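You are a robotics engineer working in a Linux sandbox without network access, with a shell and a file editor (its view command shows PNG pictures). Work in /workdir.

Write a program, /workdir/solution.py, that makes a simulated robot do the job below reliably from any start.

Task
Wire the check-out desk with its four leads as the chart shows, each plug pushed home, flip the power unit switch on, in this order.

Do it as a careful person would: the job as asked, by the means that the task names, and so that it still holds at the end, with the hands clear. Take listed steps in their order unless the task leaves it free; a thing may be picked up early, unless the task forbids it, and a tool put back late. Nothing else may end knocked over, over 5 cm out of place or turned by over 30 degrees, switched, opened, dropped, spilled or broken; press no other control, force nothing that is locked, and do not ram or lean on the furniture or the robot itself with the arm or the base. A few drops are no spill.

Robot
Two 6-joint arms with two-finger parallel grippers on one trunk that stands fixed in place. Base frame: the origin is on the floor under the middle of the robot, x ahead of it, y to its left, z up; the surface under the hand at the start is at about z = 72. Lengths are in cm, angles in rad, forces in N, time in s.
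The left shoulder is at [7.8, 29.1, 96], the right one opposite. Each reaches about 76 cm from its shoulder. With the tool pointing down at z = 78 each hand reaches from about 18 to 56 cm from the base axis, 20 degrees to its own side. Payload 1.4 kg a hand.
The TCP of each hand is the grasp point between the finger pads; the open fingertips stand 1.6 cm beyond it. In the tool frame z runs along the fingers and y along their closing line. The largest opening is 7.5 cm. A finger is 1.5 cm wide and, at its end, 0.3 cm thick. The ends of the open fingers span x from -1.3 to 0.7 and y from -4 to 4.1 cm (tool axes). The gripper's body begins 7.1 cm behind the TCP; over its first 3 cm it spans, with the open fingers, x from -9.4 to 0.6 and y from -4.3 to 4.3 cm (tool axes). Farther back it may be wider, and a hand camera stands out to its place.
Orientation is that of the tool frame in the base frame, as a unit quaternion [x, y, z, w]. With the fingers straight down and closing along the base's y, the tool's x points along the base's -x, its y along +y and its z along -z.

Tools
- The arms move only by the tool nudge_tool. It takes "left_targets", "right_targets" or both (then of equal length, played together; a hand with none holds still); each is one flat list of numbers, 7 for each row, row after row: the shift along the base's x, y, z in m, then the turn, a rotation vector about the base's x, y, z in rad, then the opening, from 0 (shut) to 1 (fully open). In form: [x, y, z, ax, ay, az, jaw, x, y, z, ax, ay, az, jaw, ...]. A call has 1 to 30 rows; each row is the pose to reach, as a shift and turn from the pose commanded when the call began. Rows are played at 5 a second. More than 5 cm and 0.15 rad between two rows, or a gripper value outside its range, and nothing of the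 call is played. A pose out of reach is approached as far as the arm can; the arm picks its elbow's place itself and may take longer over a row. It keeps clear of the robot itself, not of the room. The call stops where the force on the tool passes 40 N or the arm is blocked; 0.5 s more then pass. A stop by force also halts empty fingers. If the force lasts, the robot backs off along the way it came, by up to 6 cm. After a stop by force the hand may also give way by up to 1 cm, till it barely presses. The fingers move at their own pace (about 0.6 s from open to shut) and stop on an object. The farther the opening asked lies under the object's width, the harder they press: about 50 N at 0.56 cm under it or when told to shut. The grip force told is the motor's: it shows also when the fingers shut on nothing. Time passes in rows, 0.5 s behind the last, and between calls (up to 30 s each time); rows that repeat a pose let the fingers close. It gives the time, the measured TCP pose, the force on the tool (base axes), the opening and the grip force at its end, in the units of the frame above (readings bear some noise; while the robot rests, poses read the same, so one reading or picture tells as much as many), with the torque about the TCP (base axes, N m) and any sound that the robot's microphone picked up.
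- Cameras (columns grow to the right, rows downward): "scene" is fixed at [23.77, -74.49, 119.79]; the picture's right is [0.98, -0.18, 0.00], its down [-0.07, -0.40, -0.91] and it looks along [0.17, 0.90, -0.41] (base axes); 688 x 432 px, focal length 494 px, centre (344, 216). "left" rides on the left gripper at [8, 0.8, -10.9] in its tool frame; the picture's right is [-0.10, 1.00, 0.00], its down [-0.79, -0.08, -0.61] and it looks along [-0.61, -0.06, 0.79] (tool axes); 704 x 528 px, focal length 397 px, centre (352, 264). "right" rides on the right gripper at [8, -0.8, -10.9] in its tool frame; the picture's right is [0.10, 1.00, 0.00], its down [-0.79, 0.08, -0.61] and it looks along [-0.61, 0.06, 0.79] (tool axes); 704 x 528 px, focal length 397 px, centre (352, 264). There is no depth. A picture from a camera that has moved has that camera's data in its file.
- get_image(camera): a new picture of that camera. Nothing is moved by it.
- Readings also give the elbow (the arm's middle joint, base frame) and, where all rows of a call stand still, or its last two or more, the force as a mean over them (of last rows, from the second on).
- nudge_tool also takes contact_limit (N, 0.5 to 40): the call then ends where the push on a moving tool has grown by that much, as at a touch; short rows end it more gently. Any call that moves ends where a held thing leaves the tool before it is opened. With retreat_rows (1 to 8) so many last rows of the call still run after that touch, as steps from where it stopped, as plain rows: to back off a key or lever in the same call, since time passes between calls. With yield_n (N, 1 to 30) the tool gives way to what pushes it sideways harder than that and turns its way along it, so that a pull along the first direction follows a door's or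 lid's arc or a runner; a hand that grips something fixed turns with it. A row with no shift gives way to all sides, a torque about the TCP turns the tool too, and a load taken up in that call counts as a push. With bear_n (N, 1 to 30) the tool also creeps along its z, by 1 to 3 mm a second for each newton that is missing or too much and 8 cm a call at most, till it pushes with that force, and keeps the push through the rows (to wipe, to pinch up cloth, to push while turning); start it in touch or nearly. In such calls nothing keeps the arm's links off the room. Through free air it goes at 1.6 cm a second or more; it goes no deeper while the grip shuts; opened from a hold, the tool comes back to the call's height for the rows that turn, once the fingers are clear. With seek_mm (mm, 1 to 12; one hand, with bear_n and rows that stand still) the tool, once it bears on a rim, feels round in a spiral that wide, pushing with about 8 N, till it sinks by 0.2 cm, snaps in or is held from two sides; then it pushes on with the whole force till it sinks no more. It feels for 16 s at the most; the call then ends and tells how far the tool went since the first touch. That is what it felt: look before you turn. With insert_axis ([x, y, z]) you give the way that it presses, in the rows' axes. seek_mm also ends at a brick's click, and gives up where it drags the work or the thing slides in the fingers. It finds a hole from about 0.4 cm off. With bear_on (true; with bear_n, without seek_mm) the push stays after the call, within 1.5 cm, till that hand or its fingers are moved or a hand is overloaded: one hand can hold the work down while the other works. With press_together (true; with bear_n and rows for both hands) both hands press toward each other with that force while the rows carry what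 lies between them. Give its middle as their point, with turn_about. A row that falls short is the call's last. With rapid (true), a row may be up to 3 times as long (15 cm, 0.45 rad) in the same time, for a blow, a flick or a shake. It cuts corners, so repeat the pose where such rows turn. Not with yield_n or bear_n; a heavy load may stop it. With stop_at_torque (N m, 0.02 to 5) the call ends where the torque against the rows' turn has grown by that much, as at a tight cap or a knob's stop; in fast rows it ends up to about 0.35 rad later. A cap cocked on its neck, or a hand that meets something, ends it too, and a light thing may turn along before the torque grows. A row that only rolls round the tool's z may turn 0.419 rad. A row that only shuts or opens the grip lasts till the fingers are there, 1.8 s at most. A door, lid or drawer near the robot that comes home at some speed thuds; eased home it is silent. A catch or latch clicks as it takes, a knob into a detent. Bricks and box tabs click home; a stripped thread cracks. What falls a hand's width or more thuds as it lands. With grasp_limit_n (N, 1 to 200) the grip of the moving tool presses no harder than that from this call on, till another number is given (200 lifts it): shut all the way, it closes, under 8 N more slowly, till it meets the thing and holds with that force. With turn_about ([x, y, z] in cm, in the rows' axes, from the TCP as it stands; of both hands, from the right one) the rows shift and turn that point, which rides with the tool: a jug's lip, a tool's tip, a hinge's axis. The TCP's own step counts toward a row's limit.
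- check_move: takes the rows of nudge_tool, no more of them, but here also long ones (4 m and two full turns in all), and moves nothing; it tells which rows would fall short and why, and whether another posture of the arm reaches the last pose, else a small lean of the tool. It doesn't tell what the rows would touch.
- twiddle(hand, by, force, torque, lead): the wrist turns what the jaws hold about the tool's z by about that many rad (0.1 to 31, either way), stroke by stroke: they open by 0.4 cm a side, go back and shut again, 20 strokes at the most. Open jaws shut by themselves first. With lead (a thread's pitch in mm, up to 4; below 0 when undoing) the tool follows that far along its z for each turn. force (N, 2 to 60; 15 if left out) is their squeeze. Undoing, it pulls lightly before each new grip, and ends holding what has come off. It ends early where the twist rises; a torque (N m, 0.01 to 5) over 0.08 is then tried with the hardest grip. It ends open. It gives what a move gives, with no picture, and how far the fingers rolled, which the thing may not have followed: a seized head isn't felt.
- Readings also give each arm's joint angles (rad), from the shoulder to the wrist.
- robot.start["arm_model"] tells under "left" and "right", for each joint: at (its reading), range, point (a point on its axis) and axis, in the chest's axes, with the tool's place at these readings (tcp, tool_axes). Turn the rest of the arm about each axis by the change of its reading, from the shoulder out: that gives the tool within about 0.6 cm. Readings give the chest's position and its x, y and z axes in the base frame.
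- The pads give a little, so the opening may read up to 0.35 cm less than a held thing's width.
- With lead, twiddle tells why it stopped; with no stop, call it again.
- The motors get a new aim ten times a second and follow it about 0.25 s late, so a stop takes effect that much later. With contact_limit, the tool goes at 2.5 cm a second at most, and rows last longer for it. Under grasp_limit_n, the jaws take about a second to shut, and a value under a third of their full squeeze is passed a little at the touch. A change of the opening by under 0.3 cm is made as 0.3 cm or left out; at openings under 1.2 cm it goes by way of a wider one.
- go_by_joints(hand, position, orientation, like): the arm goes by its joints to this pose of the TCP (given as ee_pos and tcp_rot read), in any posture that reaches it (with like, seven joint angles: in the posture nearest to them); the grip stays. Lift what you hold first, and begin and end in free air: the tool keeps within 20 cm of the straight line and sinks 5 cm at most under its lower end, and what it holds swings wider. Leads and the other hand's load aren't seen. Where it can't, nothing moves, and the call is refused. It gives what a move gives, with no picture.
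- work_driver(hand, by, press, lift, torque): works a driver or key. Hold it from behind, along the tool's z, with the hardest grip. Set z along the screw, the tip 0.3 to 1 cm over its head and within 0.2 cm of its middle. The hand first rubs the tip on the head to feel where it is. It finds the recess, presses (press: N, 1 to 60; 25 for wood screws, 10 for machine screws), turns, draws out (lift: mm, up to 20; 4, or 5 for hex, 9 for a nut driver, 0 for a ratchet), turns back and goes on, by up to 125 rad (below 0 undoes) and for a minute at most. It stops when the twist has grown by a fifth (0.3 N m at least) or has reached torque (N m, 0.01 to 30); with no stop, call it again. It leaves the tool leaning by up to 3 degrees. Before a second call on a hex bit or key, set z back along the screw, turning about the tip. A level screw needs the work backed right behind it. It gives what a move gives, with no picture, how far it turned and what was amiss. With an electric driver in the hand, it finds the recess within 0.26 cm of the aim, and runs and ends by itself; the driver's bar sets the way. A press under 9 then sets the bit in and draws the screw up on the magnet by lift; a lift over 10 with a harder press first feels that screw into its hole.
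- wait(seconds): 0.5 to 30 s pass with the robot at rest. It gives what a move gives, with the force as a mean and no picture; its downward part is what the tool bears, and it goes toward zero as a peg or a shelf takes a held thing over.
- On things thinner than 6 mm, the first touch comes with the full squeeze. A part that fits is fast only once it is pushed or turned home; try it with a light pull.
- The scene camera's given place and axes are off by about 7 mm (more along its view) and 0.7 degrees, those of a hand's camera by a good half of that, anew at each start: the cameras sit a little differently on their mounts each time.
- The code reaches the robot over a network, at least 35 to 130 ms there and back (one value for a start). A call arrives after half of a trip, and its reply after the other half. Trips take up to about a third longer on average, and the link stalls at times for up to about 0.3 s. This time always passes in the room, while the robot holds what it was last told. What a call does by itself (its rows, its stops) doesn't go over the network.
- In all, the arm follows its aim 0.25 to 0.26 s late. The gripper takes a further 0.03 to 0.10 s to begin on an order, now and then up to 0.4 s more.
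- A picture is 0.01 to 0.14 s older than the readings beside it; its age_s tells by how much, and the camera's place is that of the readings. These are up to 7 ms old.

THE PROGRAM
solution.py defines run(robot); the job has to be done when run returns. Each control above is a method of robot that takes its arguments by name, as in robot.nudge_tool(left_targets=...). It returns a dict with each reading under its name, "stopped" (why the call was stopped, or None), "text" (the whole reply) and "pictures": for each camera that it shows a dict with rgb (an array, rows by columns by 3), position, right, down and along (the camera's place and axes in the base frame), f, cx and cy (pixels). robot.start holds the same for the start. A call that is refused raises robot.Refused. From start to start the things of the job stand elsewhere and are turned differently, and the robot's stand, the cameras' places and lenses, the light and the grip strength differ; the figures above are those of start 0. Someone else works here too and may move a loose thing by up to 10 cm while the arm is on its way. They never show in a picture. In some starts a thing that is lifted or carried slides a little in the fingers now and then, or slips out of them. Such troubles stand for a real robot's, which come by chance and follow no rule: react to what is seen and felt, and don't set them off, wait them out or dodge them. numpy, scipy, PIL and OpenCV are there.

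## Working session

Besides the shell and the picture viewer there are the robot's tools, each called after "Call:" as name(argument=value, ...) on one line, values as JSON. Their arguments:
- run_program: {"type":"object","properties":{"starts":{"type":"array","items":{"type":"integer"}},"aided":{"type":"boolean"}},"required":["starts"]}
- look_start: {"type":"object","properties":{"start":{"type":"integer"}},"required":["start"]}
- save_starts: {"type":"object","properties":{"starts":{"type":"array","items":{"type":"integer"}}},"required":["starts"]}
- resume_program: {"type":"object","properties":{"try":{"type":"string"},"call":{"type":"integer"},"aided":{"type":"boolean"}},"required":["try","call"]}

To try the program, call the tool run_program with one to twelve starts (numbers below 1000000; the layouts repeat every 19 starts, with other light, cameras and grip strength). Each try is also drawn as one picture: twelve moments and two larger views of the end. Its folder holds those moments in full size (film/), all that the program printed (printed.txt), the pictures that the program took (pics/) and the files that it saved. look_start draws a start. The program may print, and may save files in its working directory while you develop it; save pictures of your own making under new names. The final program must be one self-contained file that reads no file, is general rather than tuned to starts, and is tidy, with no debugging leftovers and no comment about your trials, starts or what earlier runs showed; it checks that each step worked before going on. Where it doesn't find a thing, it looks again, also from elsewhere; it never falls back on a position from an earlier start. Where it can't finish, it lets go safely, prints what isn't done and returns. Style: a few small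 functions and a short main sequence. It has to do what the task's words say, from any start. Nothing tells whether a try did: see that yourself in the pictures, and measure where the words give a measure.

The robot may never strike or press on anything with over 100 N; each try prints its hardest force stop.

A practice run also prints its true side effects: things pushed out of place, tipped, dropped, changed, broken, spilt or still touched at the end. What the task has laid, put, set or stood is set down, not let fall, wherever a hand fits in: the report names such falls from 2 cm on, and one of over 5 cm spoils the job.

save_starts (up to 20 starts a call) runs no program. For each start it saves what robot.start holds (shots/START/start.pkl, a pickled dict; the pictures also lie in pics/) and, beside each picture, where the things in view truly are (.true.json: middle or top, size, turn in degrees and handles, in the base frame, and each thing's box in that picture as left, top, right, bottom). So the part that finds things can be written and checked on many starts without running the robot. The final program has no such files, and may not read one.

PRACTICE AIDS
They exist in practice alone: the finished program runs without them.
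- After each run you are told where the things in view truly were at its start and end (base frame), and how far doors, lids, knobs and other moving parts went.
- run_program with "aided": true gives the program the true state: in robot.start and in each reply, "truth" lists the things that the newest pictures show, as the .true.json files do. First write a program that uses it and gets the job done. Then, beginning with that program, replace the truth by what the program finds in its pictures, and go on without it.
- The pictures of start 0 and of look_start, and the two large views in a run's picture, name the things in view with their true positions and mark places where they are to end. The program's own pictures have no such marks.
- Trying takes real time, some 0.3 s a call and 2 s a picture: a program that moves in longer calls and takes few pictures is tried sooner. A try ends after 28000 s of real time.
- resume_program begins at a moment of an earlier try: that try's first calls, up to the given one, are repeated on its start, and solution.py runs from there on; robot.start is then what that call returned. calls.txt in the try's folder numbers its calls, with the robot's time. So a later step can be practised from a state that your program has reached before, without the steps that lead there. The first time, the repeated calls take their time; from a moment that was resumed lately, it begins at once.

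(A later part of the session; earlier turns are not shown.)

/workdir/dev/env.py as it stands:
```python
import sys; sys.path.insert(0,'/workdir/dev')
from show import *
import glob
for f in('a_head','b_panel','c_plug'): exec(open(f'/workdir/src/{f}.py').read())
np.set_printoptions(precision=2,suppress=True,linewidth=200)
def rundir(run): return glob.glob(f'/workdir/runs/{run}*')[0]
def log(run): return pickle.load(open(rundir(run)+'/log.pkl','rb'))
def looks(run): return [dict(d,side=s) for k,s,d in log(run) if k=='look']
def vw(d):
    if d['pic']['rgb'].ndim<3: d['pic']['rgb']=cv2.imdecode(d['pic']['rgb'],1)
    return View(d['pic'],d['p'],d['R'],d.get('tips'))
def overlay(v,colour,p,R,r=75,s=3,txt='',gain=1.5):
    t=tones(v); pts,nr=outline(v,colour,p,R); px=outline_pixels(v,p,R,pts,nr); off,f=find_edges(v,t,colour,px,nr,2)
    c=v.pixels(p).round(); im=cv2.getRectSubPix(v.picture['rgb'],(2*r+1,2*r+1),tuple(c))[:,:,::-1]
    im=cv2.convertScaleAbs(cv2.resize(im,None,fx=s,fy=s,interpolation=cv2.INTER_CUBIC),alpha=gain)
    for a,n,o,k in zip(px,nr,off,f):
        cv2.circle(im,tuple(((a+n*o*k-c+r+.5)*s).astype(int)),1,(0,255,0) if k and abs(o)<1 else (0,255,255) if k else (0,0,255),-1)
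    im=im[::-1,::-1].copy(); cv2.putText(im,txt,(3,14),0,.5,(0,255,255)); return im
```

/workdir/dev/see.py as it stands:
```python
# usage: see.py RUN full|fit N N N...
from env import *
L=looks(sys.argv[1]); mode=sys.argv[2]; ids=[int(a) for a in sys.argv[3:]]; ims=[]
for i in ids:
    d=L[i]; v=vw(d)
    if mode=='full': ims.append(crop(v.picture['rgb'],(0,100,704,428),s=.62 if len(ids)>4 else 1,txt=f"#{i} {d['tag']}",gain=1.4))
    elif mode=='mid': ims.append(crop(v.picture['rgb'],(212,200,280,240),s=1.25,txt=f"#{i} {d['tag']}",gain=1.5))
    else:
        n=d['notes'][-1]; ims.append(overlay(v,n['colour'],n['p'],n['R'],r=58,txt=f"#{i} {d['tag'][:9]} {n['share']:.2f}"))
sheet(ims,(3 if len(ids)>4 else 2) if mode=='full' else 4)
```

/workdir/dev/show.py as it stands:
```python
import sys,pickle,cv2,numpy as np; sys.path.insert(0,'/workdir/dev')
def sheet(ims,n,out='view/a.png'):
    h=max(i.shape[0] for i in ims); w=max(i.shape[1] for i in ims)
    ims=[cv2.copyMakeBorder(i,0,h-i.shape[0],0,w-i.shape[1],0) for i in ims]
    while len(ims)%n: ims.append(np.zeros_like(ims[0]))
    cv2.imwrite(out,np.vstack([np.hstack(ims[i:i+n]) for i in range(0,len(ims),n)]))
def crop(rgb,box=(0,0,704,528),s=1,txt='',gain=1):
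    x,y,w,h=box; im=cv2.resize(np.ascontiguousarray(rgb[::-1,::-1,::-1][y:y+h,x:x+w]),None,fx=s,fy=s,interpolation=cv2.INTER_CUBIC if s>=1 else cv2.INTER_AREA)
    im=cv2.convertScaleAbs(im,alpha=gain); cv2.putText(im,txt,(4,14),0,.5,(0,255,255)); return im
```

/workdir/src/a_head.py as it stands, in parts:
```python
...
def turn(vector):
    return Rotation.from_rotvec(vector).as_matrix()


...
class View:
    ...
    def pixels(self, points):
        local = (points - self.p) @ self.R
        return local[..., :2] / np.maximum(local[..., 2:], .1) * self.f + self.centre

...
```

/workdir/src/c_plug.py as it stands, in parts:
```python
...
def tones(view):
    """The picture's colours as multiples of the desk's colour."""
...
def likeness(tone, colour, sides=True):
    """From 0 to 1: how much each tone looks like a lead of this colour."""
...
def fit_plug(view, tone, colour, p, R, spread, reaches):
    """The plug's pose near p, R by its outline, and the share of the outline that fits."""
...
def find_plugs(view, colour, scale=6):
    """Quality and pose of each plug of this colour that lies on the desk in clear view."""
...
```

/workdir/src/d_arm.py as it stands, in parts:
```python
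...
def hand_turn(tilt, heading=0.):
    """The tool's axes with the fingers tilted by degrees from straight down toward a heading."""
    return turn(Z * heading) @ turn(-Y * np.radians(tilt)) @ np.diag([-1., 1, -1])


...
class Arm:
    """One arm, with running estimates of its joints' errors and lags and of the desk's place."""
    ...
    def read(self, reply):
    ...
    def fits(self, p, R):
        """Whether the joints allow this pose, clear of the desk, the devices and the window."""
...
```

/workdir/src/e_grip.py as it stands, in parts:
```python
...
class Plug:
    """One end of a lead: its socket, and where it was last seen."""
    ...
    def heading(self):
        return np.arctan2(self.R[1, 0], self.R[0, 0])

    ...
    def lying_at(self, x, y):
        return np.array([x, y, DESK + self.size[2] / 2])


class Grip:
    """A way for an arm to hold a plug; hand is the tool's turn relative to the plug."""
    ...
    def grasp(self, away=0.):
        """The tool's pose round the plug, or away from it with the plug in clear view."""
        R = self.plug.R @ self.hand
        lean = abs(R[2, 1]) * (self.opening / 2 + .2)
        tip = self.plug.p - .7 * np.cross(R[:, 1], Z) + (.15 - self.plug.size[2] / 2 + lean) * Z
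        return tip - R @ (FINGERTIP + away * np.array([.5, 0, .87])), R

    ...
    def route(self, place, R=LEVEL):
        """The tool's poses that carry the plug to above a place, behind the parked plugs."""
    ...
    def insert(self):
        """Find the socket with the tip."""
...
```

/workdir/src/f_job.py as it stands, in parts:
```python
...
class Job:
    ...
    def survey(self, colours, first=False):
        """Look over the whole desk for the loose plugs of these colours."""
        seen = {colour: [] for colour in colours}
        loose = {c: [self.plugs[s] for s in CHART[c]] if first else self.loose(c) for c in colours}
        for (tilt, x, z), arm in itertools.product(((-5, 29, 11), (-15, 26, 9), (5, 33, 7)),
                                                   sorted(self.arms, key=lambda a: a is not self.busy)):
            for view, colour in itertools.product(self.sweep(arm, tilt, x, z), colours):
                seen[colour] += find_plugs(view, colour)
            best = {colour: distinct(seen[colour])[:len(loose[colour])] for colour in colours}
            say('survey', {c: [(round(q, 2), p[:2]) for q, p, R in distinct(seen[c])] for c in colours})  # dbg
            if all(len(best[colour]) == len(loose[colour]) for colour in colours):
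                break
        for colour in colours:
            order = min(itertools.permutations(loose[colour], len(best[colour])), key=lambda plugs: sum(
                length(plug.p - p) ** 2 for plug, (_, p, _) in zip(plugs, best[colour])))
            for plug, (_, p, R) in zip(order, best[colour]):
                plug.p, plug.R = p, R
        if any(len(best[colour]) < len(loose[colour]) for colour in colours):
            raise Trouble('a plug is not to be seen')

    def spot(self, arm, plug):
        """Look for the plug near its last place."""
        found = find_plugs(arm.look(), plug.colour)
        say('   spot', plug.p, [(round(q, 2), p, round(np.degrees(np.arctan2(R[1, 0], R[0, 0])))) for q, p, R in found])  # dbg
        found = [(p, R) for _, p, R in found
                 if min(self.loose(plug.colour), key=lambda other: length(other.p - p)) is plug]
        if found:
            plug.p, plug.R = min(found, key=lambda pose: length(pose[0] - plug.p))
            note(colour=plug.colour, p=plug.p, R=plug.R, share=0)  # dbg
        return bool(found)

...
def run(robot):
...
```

```bash
cd /workdir && grep -E "STEP|TROUBLE|plan|pressed|inspect|survey|desk|fingers" runs/010_start0/log.txt | uniq -c | sed 's/^ *1 //' | cut -c1-170 | head -120
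```

```text
desk right [49.61 10.36 74.47] [ 0.25 -0.44 -0.17  1.   -1.25 -0.52]
desk left [48.74 10.43 74.61] [-0.37  0.7   0.61  2.    0.85  1.1 ]
fingers right [-0.   -0.12 -0.53] [-0.01 -7.7  -0.01]
fingers left [-0.03 -0.34  0.01] [ 0.02 -7.7   0.01]
 look #8 l sweep<survey 33 tcp [-18.94   0.25  10.97] surprise [ 0.22  0.35 -0.07]
 look #9 l sweep<survey 31 tcp [-19.27   9.89  11.01] surprise [-0.11 -0.13 -0.01]
 look #10 l sweep<survey 15 tcp [-19.05  19.75  11.01] surprise [ 0.01 -0.18  0.03]
 look #11 l sweep<survey 27 tcp [-18.97  29.96  10.87] surprise [ 0.15 -0.03 -0.03]
survey {'grey': [(np.float64(1.89), array([-11.69,  -2.44]))], 'blue': [(np.float64(2.11), array([-4.32,  3.7 ])), (np.float64(2.03), array([-6.57, 22.08]))], 'yellow': [
 look #12 r sweep<survey 25 tcp [-21.01  -9.37  10.73] surprise [-0.06 -0.37 -0.26]
 look #13 r sweep<survey 13 tcp [-20.9  -18.92  10.8 ] surprise [-0.07  0.1   0.02]
 look #14 r sweep<survey 25 tcp [-20.62 -28.9   11.12] surprise [0.18 0.13 0.17]
 look #15 r sweep<survey 11 tcp [-20.74 -37.03  11.05] surprise [0.11 0.09 0.04]
survey {'grey': [(np.float64(1.98), array([-11.68,  -2.41])), (np.float64(1.97), array([ -7.26, -36.11]))], 'blue': [(np.float64(2.11), array([-4.32,  3.7 ])), (np.float6
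 look #16 l sweep<survey 16 tcp [-21.93   0.34   8.78] surprise [ 0.28  0.29 -0.09]
 look #17 l sweep<survey 7 tcp [-21.95   9.78   8.96] surprise [-0.04 -0.15 -0.01]
 look #18 l sweep<survey 12 tcp [-22.01  19.91   9.01] surprise [ 0.01 -0.12 -0.01]
 look #19 l sweep<survey 13 tcp [-21.91  29.97   9.03] surprise [ 0.01 -0.07  0.05]
survey {'grey': [(np.float64(2.07), array([-11.7 ,  -2.41])), (np.float64(1.97), array([ -7.26, -36.11]))], 'blue': [(np.float64(2.11), array([-4.32,  3.7 ])), (np.float6
 look #20 r sweep<survey 0 tcp [-23.91  -9.1    8.78] surprise [0. 0. 0.]
 look #21 r sweep<survey 13 tcp [-23.89 -19.08   8.73] surprise [-0.01 -0.14 -0.14]
 look #22 r sweep<survey 15 tcp [-23.65 -29.03   9.03] surprise [0.13 0.04 0.04]
 look #23 r sweep<survey 4 tcp [-23.71 -37.     9.09] surprise [0.12 0.09 0.06]
survey {'grey': [(np.float64(2.07), array([-11.7 ,  -2.41])), (np.float64(1.97), array([ -7.26, -36.11]))], 'blue': [(np.float64(2.11), array([-4.32,  3.7 ])), (np.float6
 look #24 l sweep<survey 35 tcp [-14.68   0.01   6.8 ] surprise [-0.13  0.34 -0.14]
 look #25 l sweep<survey 14 tcp [-15.53   9.97   6.94] surprise [-0.06 -0.08  0.01]
 look #26 l sweep<survey 24 tcp [-15.09  20.05   7.01] surprise [ 0.03 -0.04 -0.01]
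 look #27 l sweep<survey 26 tcp [-14.97  30.02   7.11] surprise [ 0.04 -0.01  0.06]
survey {'grey': [(np.float64(2.07), array([-11.7 ,  -2.41])), (np.float64(1.97), array([ -7.26, -36.11]))], 'blue': [(np.float64(2.11), array([-4.32,  3.7 ])), (np.float6
STEP TERMINAL PRINT None
  plan left (0, 30, 0, 0) from [-4.32  3.7  -2.36] 6 to [-1.6  8.4  0. ]
  plan left (0, 30, 0, 0) from [-4.38  3.71 -2.32] 7 to [-1.6  8.4  0. ]
   pressed 12 nose [ 0.37  0.03 -0.07] None
   pressed 22 nose [ 0.84  0.03 -0.05] snap
 look #42 l inspect<finish 36 tcp [-3.91  8.71  6.56] surprise [0.08 0.06 0.07]
   inspect TERMINAL PRINT 1.0 [-0.11  0.01  0.03]
STEP PRINTER USB None
  plan left (0, 30, 0, 0) from [-6.57 22.09 -2.36] 7 to [-1.6 21.8  0. ]
  plan left (0, 30, 0, 0) from [-6.61 22.38 -2.35] -16 to [-1.6 21.8  0. ]
  plan left (0, 30, 0, 0) from [-6.62 22.4  -2.34] -16 to [-1.6 21.8  0. ]
   pressed 12 nose [-0.03 -0.02 -0.49] None
   pressed 12 nose [ 0.42  0.05 -0.01] None
   pressed 22 nose [ 0.89  0.07 -0.01] snap
 look #67 l inspect<finish 23 tcp [-3.85 22.12  6.8 ] surprise [0.07 0.13 0.1 ]
   inspect PRINTER USB 0.99 [-0.03  0.03  0.  ]
STEP POWER DC OUT 2.8
  plan left (0, 30, 0, 0) from [-13.53   1.74  -2.37] -13 to [-5.    2.8  -2.37]
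  plan left (0, 30, 0, 0) from [-13.52   1.76  -2.35] -14 to [-5.    2.8  -2.37]
STEP SCANNER USB -2.8
  plan left (0, 30, 0, 0) from [-11.7   -2.41  -2.37] 7 to [-5.   -2.8  -2.36]
  plan left (0, 30, 0, 0) from [-11.67  -2.4   -2.35] 8 to [-5.   -2.8  -2.36]
STEP TERMINAL NET None
  plan right (0, 30, 0, 0) from [-14.11 -13.39  -2.28] 20 to [-1.6 -8.4  0. ]
  plan right (0, 30, 0, 0) from [-14.07 -13.32  -2.29] 21 to [-1.6 -8.4  0. ]
   pressed 12 nose [ 0.88  0.02 -0.07] None
   pressed 22 nose [ 1.39  0.03 -0.07] snap
 look #102 r inspect<finish 35 tcp [-3.62 -8.68  6.78] surprise [ 0.03 -0.03  0.08]
   inspect TERMINAL NET 0.93 [ 0.01  0.   -0.  ]
STEP ROUTER LAN None
  plan right (0, 30, 0, 0) from [ -7.92 -30.33  -2.29] 18 to [ -1.6 -20.2   0. ]
  plan right (0, 30, 0, 0) from [ -7.89 -29.26  -2.27] -22 to [ -1.6 -20.2   0. ]
  plan right (0, 30, 0, 0) from [ -7.88 -29.28  -2.28] -21 to [ -1.6 -20.2   0. ]
   pressed 12 nose [ 0.83  0.02 -0.07] None
   pressed 22 nose [ 1.34  0.02 -0.06] snap
 look #122 r inspect<finish 25 tcp [ -3.64 -20.41   6.73] surprise [ 0.09 -0.13  0.1 ]
   inspect ROUTER LAN 0.93 [ 0.03  0.   -0.02]
STEP TERMINAL SCAN -14.3
  plan right (0, 30, 0, 0) from [ -7.26 -36.11  -2.36] 7 to [ -5.   -14.3   -2.36]
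  plan right (0, 30, 0, 0) from [ -7.3  -36.15  -2.34] 7 to [ -5.   -14.3   -2.36]
STEP TERMINAL DC IN 15
      3 TROUBLE no hand can move the black plug
STEP SCANNER USB 28
  plan left (0, 30, 0, 0) from [-5.   -2.8  -2.36] 0 to [-5.   28.   -2.36]
  plan left (0, 30, 0, 0) from [-5.08 -2.59 -2.36] -21 to [-5.   28.   -2.36]
  plan left (0, 30, 0, 0) from [-5.1  -2.58 -2.33] -21 to [-5.   28.   -2.36]
STEP TERMINAL SCAN -2.8
  plan left (0, 30, 0, 0) from [ -5.   -14.3   -2.36] 0 to [-5.   -2.8  -2.36]
      2   plan left (0, 30, 0, 0) from [ -5.24 -13.71  -2.35] -13 to [-5.   -2.8  -2.36]
STEP SCANNER USB None
  plan left (0, 30, 0, 0) from [-5.   28.   -2.36] 0 to [-1.6 34.5  0. ]
 look #156 l sweep<survey 31 tcp [-18.54   0.25  10.65] surprise [ 0.4   0.01 -0.  ]
 look #157 l sweep<survey 22 tcp [-18.86   9.69  11.  ] surprise [-0.11 -0.13  0.02]
 look #158 l sweep<survey 9 tcp [-18.91  19.77  11.11] surprise [-0.01 -0.13  0.07]
 look #159 l sweep<survey 24 tcp [-19.18  29.85  10.91] surprise [ 0.09 -0.01 -0.03]
survey {'grey': [(np.float64(2.02), array([-4.97, 27.83])), (np.float64(1.95), array([-4.7 , -2.86]))]}
  plan left (0, 30, 0, 0) from [-4.97 27.83 -2.36] 13 to [-1.6 34.5  0. ]
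  plan left (0, 30, 0, 0) from [-5.02 27.85 -2.35] 15 to [-1.6 34.5  0. ]
   pressed 12 nose [-0.14 -0.04 -0.49] None
   pressed 12 nose [0.03 0.1  0.13] None
   pressed 12 nose [-0.07  0.05 -0.2 ] None
   pressed 12 nose [-0.02  0.03 -0.49] None
   pressed 12 nose [-0.    0.03 -0.38] None
   pressed 12 nose [-0.01  0.01 -0.39] None
TROUBLE the tip did not find SCANNER USB
  plan left (0, 30, 0, 0) from [-4.5  34.47 -2.36] 1 to [-1.6 34.5  0. ]
 look #213 l sweep<survey 29 tcp [-18.59   0.53  10.62] surprise [0.44 0.02 0.21]
 look #214 l sweep<survey 23 tcp [-18.78   9.76  11.25] surprise [-0.12 -0.11  0.06]
 look #215 l sweep<survey 9 tcp [-18.96  19.77  11.14] surprise [-0.01 -0.14  0.03]
 look #216 l sweep<survey 21 tcp [-19.04  29.98  10.76] surprise [ 0.13  0.   -0.02]
survey {'grey': [(np.float64(1.99), array([-4.79, -2.72])), (np.float64(1.69), array([-2.51, 34.64]))]}
      6 TROUBLE no hand can move the grey plug
STEP POWER DC OUT -14.3
  plan left (0, 30, 0, 0) from [-5.    2.8  -2.37] 0 to [ -5.   -14.3   -2.37]
  plan left (0, 30, 0, 0) from [-4.91  2.79 -2.37] -2 to [ -5.   -14.3   -2.37]
STEP TERMINAL SCAN None
  plan left (0, 30, 0, 0) from [-4.79 -2.72 -2.36] -5 to [-1.6  2.8  0. ]
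  plan left (0, 30, 0, 0) from [-4.95 -2.89 -2.37] 16 to [-1.6  2.8  0. ]
  plan left (0, 30, 0, 0) from [-4.94 -2.88 -2.35] 17 to [-1.6  2.8  0. ]
   pressed 12 nose [ 0.05 -0.   -0.05] None
   pressed 12 nose [ 0.35 -0.02  0.13] None
   pressed 22 nose [ 0.84 -0.02  0.13] snap
 look #251 l inspect<finish 24 tcp [-3.69  3.12  6.82] surprise [0.06 0.03 0.09]
   inspect TERMINAL SCAN 0.71 [-0.    0.01  0.02]
STEP TERMINAL DC IN None
      7 TROUBLE no hand can move the black plug
STEP POWER DC OUT None
  plan right (0, 30, 0, 0) from [ -5.   -14.3   -2.37] 0 to [ -1.6 -37.5   0. ]
      2   plan right (0, 30, 0, 0) from [ -5.73 -13.48  -2.36] -24 to [ -1.6 -37.5   0. ]
   pressed 12 nose [ 0.57 -0.04 -0.07] None
   pressed 22 nose [ 1.09 -0.04 -0.07] snap
```

View /workdir/runs/010_start0/film.png

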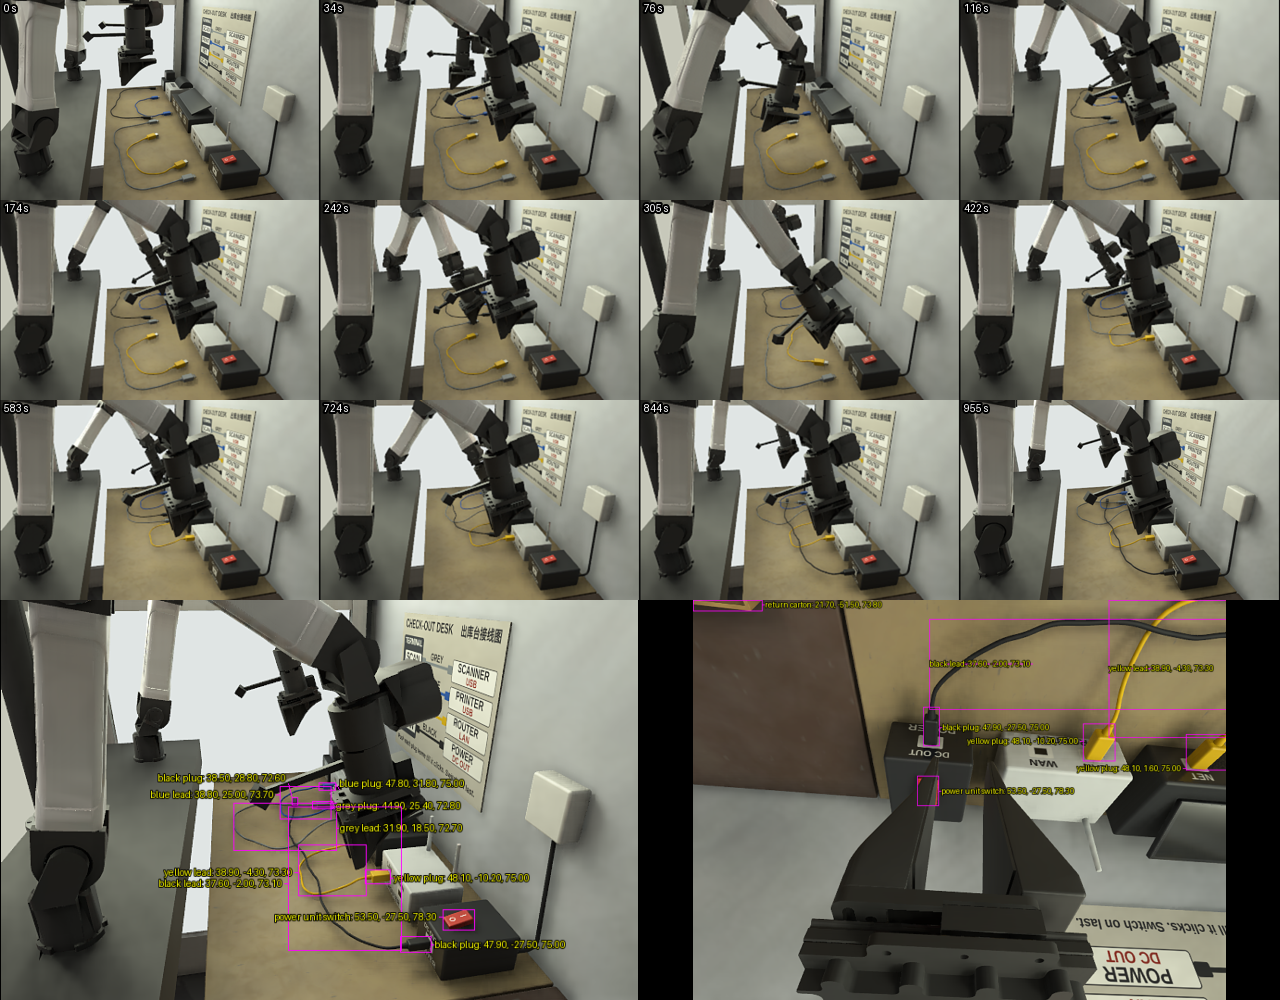

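```bash
cd /workdir && sed -i "s/say('survey', {c: \[(round(q, 2), p\[:2\]) for q, p, R in distinct(seen\[c\])\] for c in colours})/say('SURVEY', *[f'{c[:3]} {q:.2f} {p[:2]} {np.degrees(np.arctan2(R[1, 0], R[0, 0])):.0f};' for c in colours for q, p, R in distinct(seen[c])])/; s/\[(round(q, 2), p, round(np.degrees(np.arctan2(R\[1, 0\], R\[0, 0\])))) for q, p, R in found\]/*[f'{q:.2f} {p[:2]} {np.degrees(np.arctan2(R[1, 0], R[0, 0])):.0f};' for q, p, R in found]/" src/f_job.py; grep -E "^survey" runs/010_start0/log.txt | sed -n '2p;5p' | sed 's/np.float64//g; s/array//g' | cut -c200-; awk '/look #164/,/look #182/' runs/010_start0/log.txt | grep -v "^l " | cut -c1-150; rm -f view/a.png; python dev/see.py 010 full 11 27 155 212 170 176
```

```text
.92, -30.33]))], 'black': [((2.11), ([-13.53,   1.74]))]}
.92, -30.33]))], 'black': [((2.11), ([-13.53,   1.74])), ((1.94), ([-5.31, 35.29]))]}
 look #164 l take<advance 7 tcp [-5.77 27.65 -0.98] surprise [-0.04 -0.01 -0.02]
   grasp miss [0.16 0.02 0.16]
 look #165 l take<advance 13 tcp [-5.77 27.67 -0.98] surprise [-0.01  0.02 -0.04]
 look #166 l measure<take 13 tcp [-5.77 27.67 -0.98] surprise [ 0. -0. -0.]
   measure 0.85 [-0.04 -0.    0.01] [0.03 1.75 0.4 ] offset [0.   0.   1.55]
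 look #167 l insert<advance 12 tcp [-5.3  34.91  1.25] surprise [-0.17  0.29 -0.05]
 look #168 l measure<insert 12 tcp [-5.3  34.92  1.25] surprise [ 0.01  0.   -0.  ]
   measure 0.68 [-0.16 -0.02  0.15] [ 0.19 -5.09 -0.38] offset [ 0.03 -0.    1.52]
 look #169 l line_up<insert 12 tcp [-3.99 34.58  1.39] surprise [ 0.04 -0.01  0.04]
   line 1 [-0.96  0.06  0.2 ]
 look #170 l line_up<insert 13 tcp [-3.63 34.51  1.26] surprise [-0.   -0.02  0.01]
   line 0.6 [-0.6  -0.01  0.06]
 look #171 l line_up<insert 12 tcp [-3.43 34.57  1.19] surprise [ 0.02  0.03 -0.01]
   line 0.4 [-0.41  0.06 -0.02]
 look #172 l press<insert 12 tcp [-3.12 34.48  0.82] surprise [-0.12  0.08 -0.07]
   pressed 12 nose [-0.14 -0.04 -0.49] None
 look #173 l line_up<insert 12 tcp [-4.2  34.01  0.77] surprise [ 0.14 -0.32 -0.11]
   line 1 [-1.09 -0.55 -0.51]
 look #174 l line_up<insert 13 tcp [-3.65 34.51  1.36] surprise [-0.01 -0.05  0.01]
   line 0.6 [-0.53 -0.03  0.1 ]
 look #175 l line_up<insert 12 tcp [-3.44 34.61  1.48] surprise [0.03 0.03 0.15]
   line 0.4 [-0.31  0.09  0.24]
 look #176 l line_up<insert 13 tcp [-3.39 34.69  1.27] surprise [-0.05  0.18  0.02]
   line 0.32 [-0.26  0.2   0.03]
 look #177 l line_up<insert 13 tcp [-3.37 34.69  1.26] surprise [-0.01  0.09 -0.02]
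   line 0.28 [-0.24  0.17  0.02]
 look #178 l line_up<insert 12 tcp [-3.52 34.54  1.22] surprise [-0.02  0.02 -0.01]
   line 0.25 [-0.39  0.01 -0.05]
 look #179 l press<insert 13 tcp [-3.06 34.62  1.47] surprise [-0.09  0.05  0.02]
   pressed 12 nose [0.03 0.1  0.13] None
 look #180 l line_up<insert 13 tcp [-4.13 34.24  1.19] surprise [ 0.14 -0.3  -0.16]
   line 1 [-1.03 -0.3  -0.24]
 look #181 l line_up<insert 13 tcp [-3.79 34.53  1.49] surprise [ 0.07 -0.    0.14]
   line 0.6 [-0.68 -0.    0.08]
 look #182 l line_up<insert 12 tcp [-3.53 34.63  1.58] surprise [-0.11  0.19  0.03]
```

View /workdir/view/a.png

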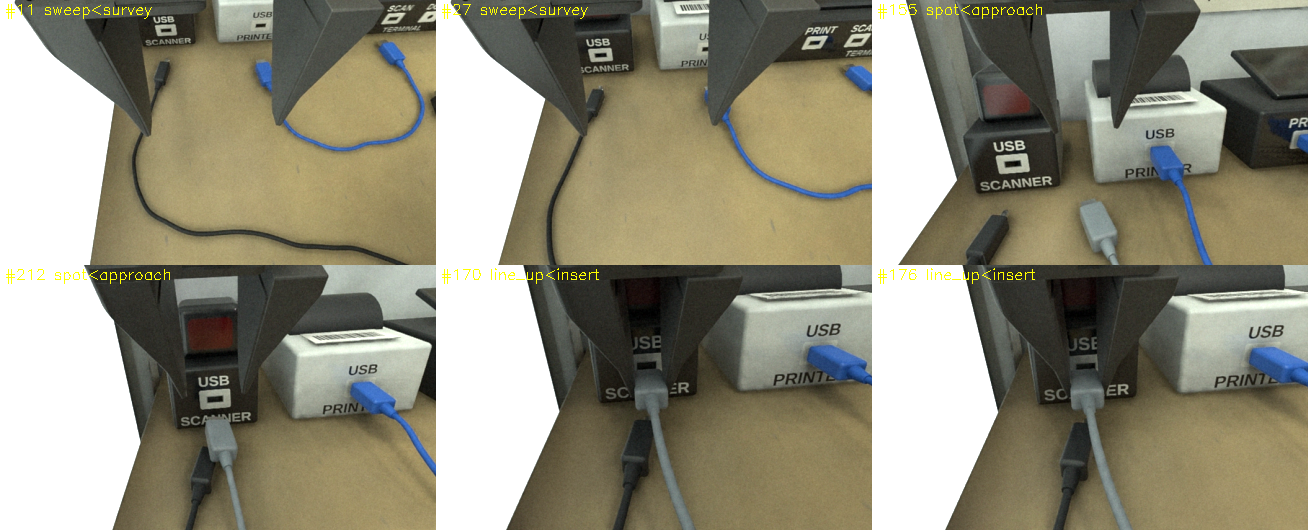

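```bash
cd /workdir && grep -E "measure [01]|look.*measure|grasp miss|put miss" runs/010_start0/log.txt | sed -E 's/ look (#[0-9]+ . measure<[a-z]*).*/\1/' | paste -s -d' ' | sed 's/   grasp/\ngrasp/g' | cut -c1-250; rm -f view/a.png; python - <<'E'
import sys; sys.path.insert(0,'dev')
from env import *
L=looks('010'); ids=[i for i,d in enumerate(L) if d['tag']=='measure<insert']; ids=[j for i in ids for j in (i-2,i)]
import subprocess; subprocess.run(['python','dev/see.py','010','fit']+[str(i) for i in ids if 'notes' in L[i]][:16])
E
```

```text
grasp miss [ 0.01 -0.08  0.1 ] #34 l measure<take    measure 0.93 [-0.01  0.    0.05] [ 0.4   0.58 -0.36] offset [-0.21  0.    1.56] #36 l measure<insert    measure 0.92 [-0.06 -0.    0.  ] [0.17 1.71 0.15] offset [-0.23  0.    1.51] 
grasp miss [-0.16  0.01  0.07] #50 l measure<take    measure 0.93 [ 0.02 -0.    0.03] [0.35 0.83 0.22] offset [-0.28 -0.    1.63] #52 l measure<insert    measure 0.95 [-0.03  0.    0.04] [ 0.21 -0.35  0.  ] offset [-0.31 -0.    1.61] 
grasp miss [-0.07  0.14  0.08] #74 l measure<take    measure 0.39 [ 0.1  -0.03 -0.  ] [0.06 0.77 0.23] offset [-0.21 -0.    1.6 ]    put miss [ 0.08 -0.06  0.04] 
grasp miss [-0.02 -0.07  0.08] #84 l measure<take    measure 0.89 [ 0.04 -0.03  0.02] [ 0.16  1.74 -0.47] offset [-0.22 -0.    1.55]    put miss [ 0.03 -0.2   0.14] 
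grasp miss [0.07 0.08 0.13] #94 r measure<take    measure 0.8 [ 0.06  0.04 -0.01] [-0.14  0.5  -0.02] offset [-0.13 -0.    1.48] #96 r measure<insert    measure 0.87 [ 0.03  0.01 -0.01] [-0.39 -0.18  0.55] offset [-0.18  0.04  1.51] 
grasp miss [0.21 0.06 0.16] #110 r measure<take    measure 0.71 [0.06 0.05 0.  ] [-0.38  0.49  0.68] offset [-0.07 -0.    1.48] #112 r measure<insert    measure 0.91 [ 0.02  0.   -0.  ] [-0.16  0.35 -0.1 ] offset [-0.13  0.05  1.51] 
grasp miss [0.01 0.03 0.09] #129 r measure<take    measure 0.74 [0.05 0.02 0.04] [ 0.03  1.65 -0.05] offset [-0.14  0.    1.55]    put miss [-0.04  0.08  0.08] 
grasp miss [-0.03  0.12  0.08] #140 l measure<take    measure 0.89 [ 0.03 -0.03  0.01] [ 0.07  1.6  -0.59] offset [-0.26 -0.    1.6 ]    put miss [0.01 0.17 0.07] 
grasp miss [-0.04  0.16  0.14] #151 l measure<take    measure 0.96 [ 0.09 -0.04  0.02] [ 0.18  2.36 -0.43] offset [-0.22 -0.    1.63]    put miss [ 0.28 -0.25  0.23] 
grasp miss [0.16 0.02 0.16] #166 l measure<take    measure 0.85 [-0.04 -0.    0.01] [0.03 1.75 0.4 ] offset [0.   0.   1.55] #168 l measure<insert    measure 0.68 [-0.16 -0.02  0.15] [ 0.19 -5.09 -0.38] offset [ 0.03 -0.    1.52]    put miss [0.75 0.
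grasp miss [-0.09  0.09  0.06] #223 l measure<take    measure 0.5 [ 0.15 -0.05  0.02] [-0.02  0.4   0.94] offset [-0.18 -0.    1.57]    put miss [-0.02  0.18  0.04] 
grasp miss [-0.01 -0.13  0.15] #234 l measure<take    measure 0.81 [ 0.05 -0.02  0.04] [ 0.22  0.16 -0.29] offset [-0.19  0.    1.64] #236 l measure<insert    measure 0.83 [-0.1  -0.01  0.1 ] [ 0.1  -1.76 -0.45] offset [-0.26 -0.02  1.63] 
grasp miss [0.1  0.09 0.26] #259 r measure<take    measure 0.51 [0.09 0.01 0.01] [-0.32  1.25  0.05] offset [-0.05 -0.    1.69] #261 r measure<insert    measure 0.44 [-0.05  0.02  0.04] [-0.38  0.96  0.67] offset [-0.13  0.01  1.73]
```

View /workdir/view/a.png

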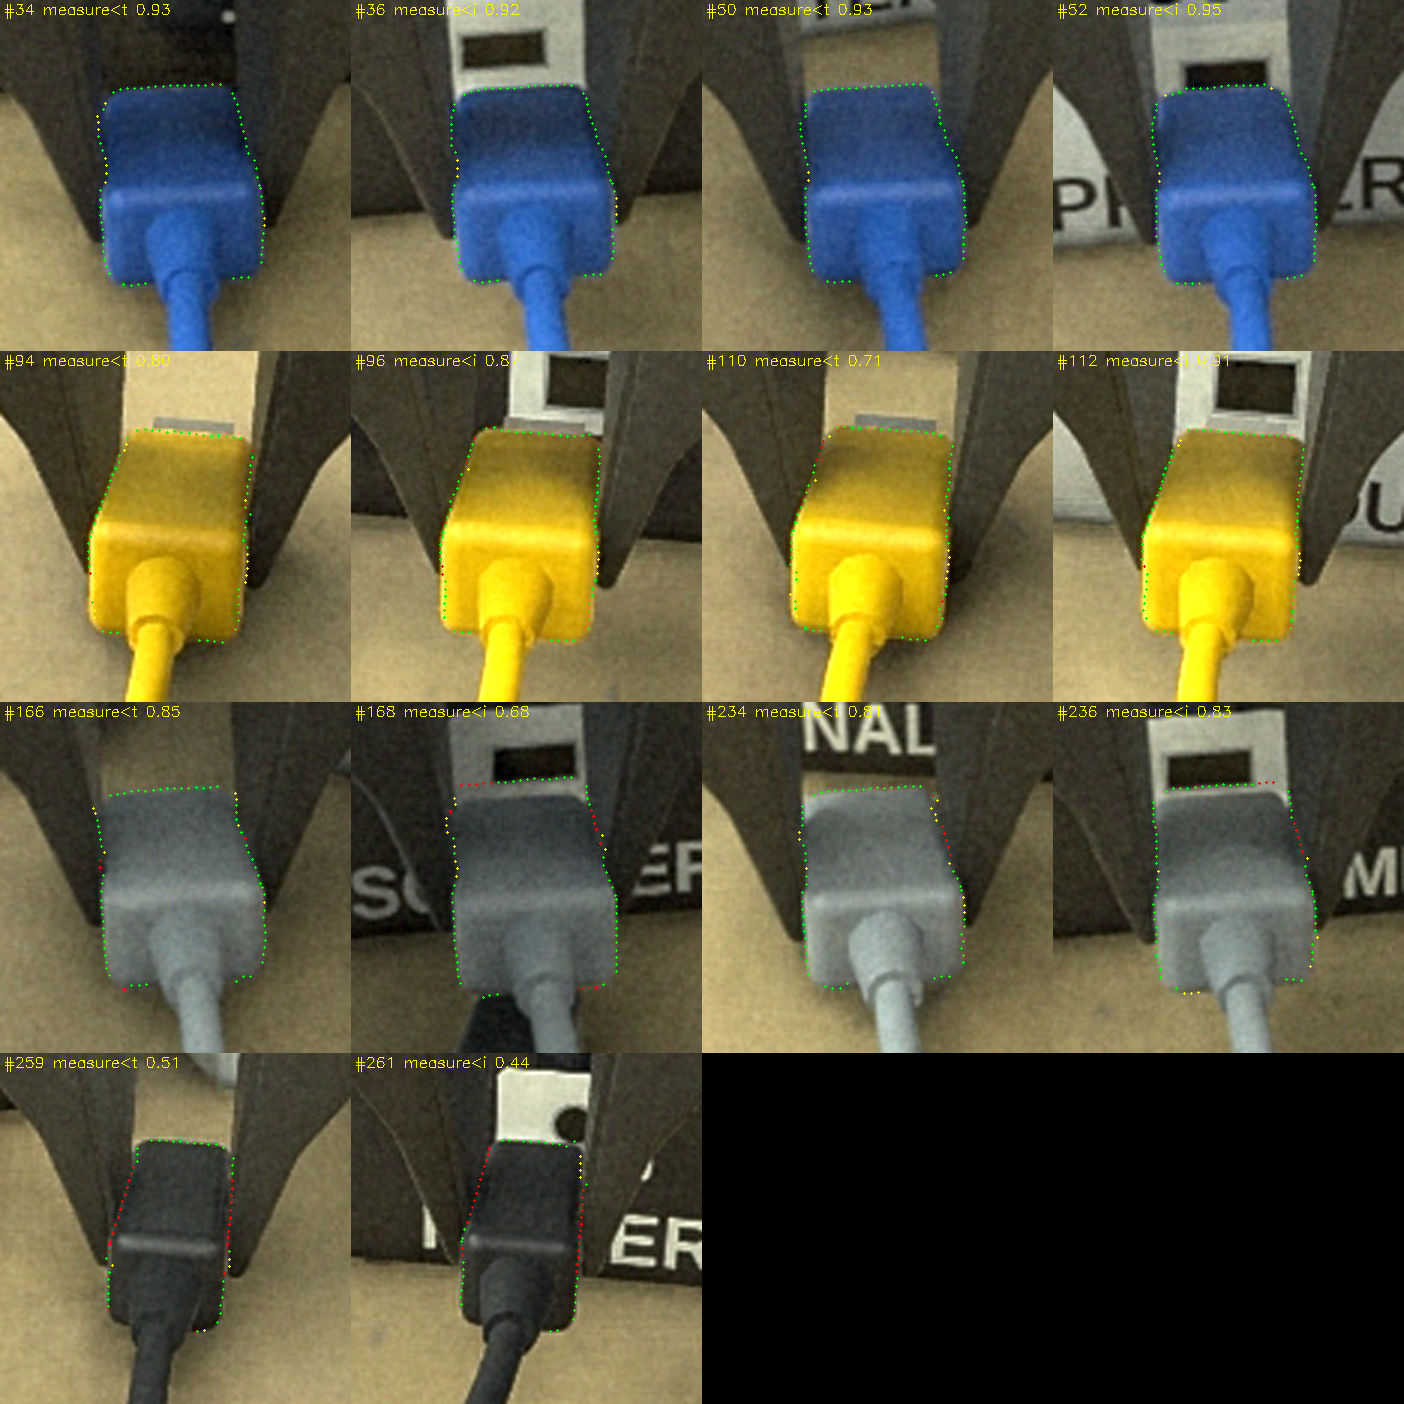

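```bash
cd /workdir && awk '/look #52 /,/look #66 /' runs/010_start0/log.txt | grep -v "look #" | cut -c1-150; cat > dev/t10.py <<'E'
from env import *
for f in('d_arm','e_grip'): exec(open(f'/workdir/src/{f}.py').read())
L=looks('010'); v=vw(L[155]); tone=tones(v); like=likeness(tone,'grey',False); c=v.pixels(np.array([-4.97,27.83,-1.8])).astype(int); print(c,tone[c[1],c[0]],like[c[1],c[0]], find_plugs(v,'grey'))
print(fit_plug(v,tone,'grey',np.array([-4.97,27.83,-2.36]),turn(Z*.22),(.5, .5, .03, .01, .01, .2), (8, 5, 3, 2)))
class Rb: start=pickle.load(open('shots/0/start.pkl','rb'))
a=Arm(Rb,'left'); a.desk=L[155]['desk']; a.q=L[155]['q']; a.errors=L[155]['errors']
pl=Plug('black','TERMINAL DC IN'); pl.p=np.array([-5.31,35.29,-2.37]); pl.R=turn(Z*-.24)
for lean,sw in ((0,0),(0,12),(0,25),(10,0),(10,12),(18,12)):
    g=Grip(a,pl,pl.R.T@turn(X*np.radians(lean))@hand_turn(30,pl.heading()+np.radians(sw)),True); print(lean,sw,a.fits(*g.grasp(7)),a.fits(*g.grasp()),[a.fits(*p) for p in g.route(pl.lying_at(-5,15))])
E
python dev/t10.py
```

```text
   measure 0.95 [-0.03  0.    0.04] [ 0.21 -0.35  0.  ] offset [-0.31 -0.    1.61]
l 162.8 at [-4.64 21.72  1.14] e [ 0.28  1.01 -0.99  0.93 -0.42 -0.35] F [-5.3 -0.1  2.2] gap 1.7 
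   line 1 [-1.06 -0.03 -0.01]
l 164.4 at [-4.3  21.76  1.12] e [ 0.24  1.07 -1.3   1.14 -0.38  0.68] F [-4.7  0.4  1.5] gap 1.7 
   line 0.6 [-0.78 -0.05 -0.04]
l 166.0 at [-3.84 21.75  1.27] e [ 0.1   1.03 -0.85  0.72 -0.28  0.51] F [-4.8  0.6  2.1] gap 1.7 
   line 0.4 [-0.33 -0.07  0.1 ]
l 167.8 at [-3.91 21.85  1.15] e [ 0.19  1.03  0.41 -0.65  0.53  0.46] F [ 1.1 -0.3  3.2] gap 1.7 
   line 0.32 [-0.36 -0.07 -0.  ]
l 174.0 at [-3.46 21.76  0.89] e [ 0.13  0.78 -1.87 -3.45  0.26  0.28] F [-7.  -0.5  2.8] gap 1.7 
   pressed 12 nose [-0.03 -0.02 -0.49] None
l 176.0 at [-4.54 21.83  0.63] e [-0.21 -1.49  0.49 -0.43 -0.26 -0.19] F [ 5.7 -0.5 -2.8] gap 1.7 
l 177.6 at [-4.72 21.66  0.98] e [ 0.03 -1.43  0.44 -0.77  0.43 -0.15] F [ 4.8  0.1 -2.6] gap 1.7 
   line 1 [-1.13 -0.1  -0.28]
l 179.6 at [-4.19 21.89  1.17] e [-0.31  0.84 -0.82  0.62  0.14 -0.56] F [-4.8  0.3  2.3] gap 1.7 
   line 0.6 [-0.56 -0.03  0.12]
l 181.4 at [-3.85 21.79  1.26] e [-0.2   0.86 -0.75 -0.69  0.17 -0.48] F [-5.   0.6  1.5] gap 1.7 
   line 0.4 [-0.3  -0.01  0.12]
l 183.2 at [-3.87 21.81  1.23] e [-0.11  0.91 -0.78  0.76  0.26 -0.41] F [-5.  -0.7  1.5] gap 1.7 
   line 0.32 [-0.3 -0.   0.1]
l 184.6 at [-3.83 21.8   1.24] e [-0.11  0.99 -0.84  0.85  0.22 -0.35] F [-5.  -1.8  1.9] gap 1.7 
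   line 0.28 [-0.29  0.    0.1 ]
l 186.0 at [-3.82 21.79  1.23] e [-0.14  1.08 -0.95  0.97  0.17 -0.32] F [-4.3 -1.   2.1] gap 1.7 
   line 0.25 [-0.28  0.01  0.1 ]
l 187.3 at [-3.97 21.81  1.12] e [-0.09  1.05 -1.05  0.85 -0.25 -0.26] F [-5.9 -1.5  2.2] gap 1.7 
   line 0.25 [-0.41  0.01 -0.06]
l 193.5 at [-3.03 21.76  1.25] e [-0.12  1.12 -1.66 -3.07  0.05  0.32] F [-8.8 -1.6  5.5] gap 1.7 
   pressed 12 nose [ 0.42  0.05 -0.01] None
l 199.5 at [-2.64 21.85  1.22] e [ 0.04  0.69 -1.39 -2.21  0.16  0.22] F [-7.7 -0.4  3.4] gap 1.7 !!  heard: snap
[339  75] [0.92 1.14 1.58] 1.0 []
(array([-5.04, 27.85, -2.34]), array([[ 0.97, -0.24,  0.  ],
       [ 0.24,  0.97, -0.01],
       [-0.  ,  0.01,  1.  ]]), np.float64(0.9404761904761905))
0 0 False False [np.False_, np.False_, np.True_, np.True_]
0 12 True True [np.False_, np.False_, np.True_, np.True_]
0 25 True True [np.False_, np.False_, np.True_, np.True_]
10 0 True True [np.False_, np.False_, np.True_, np.True_]
10 12 True True [np.False_, np.False_, np.True_, np.True_]
18 12 True True [np.False_, np.False_, np.True_, np.True_]
```

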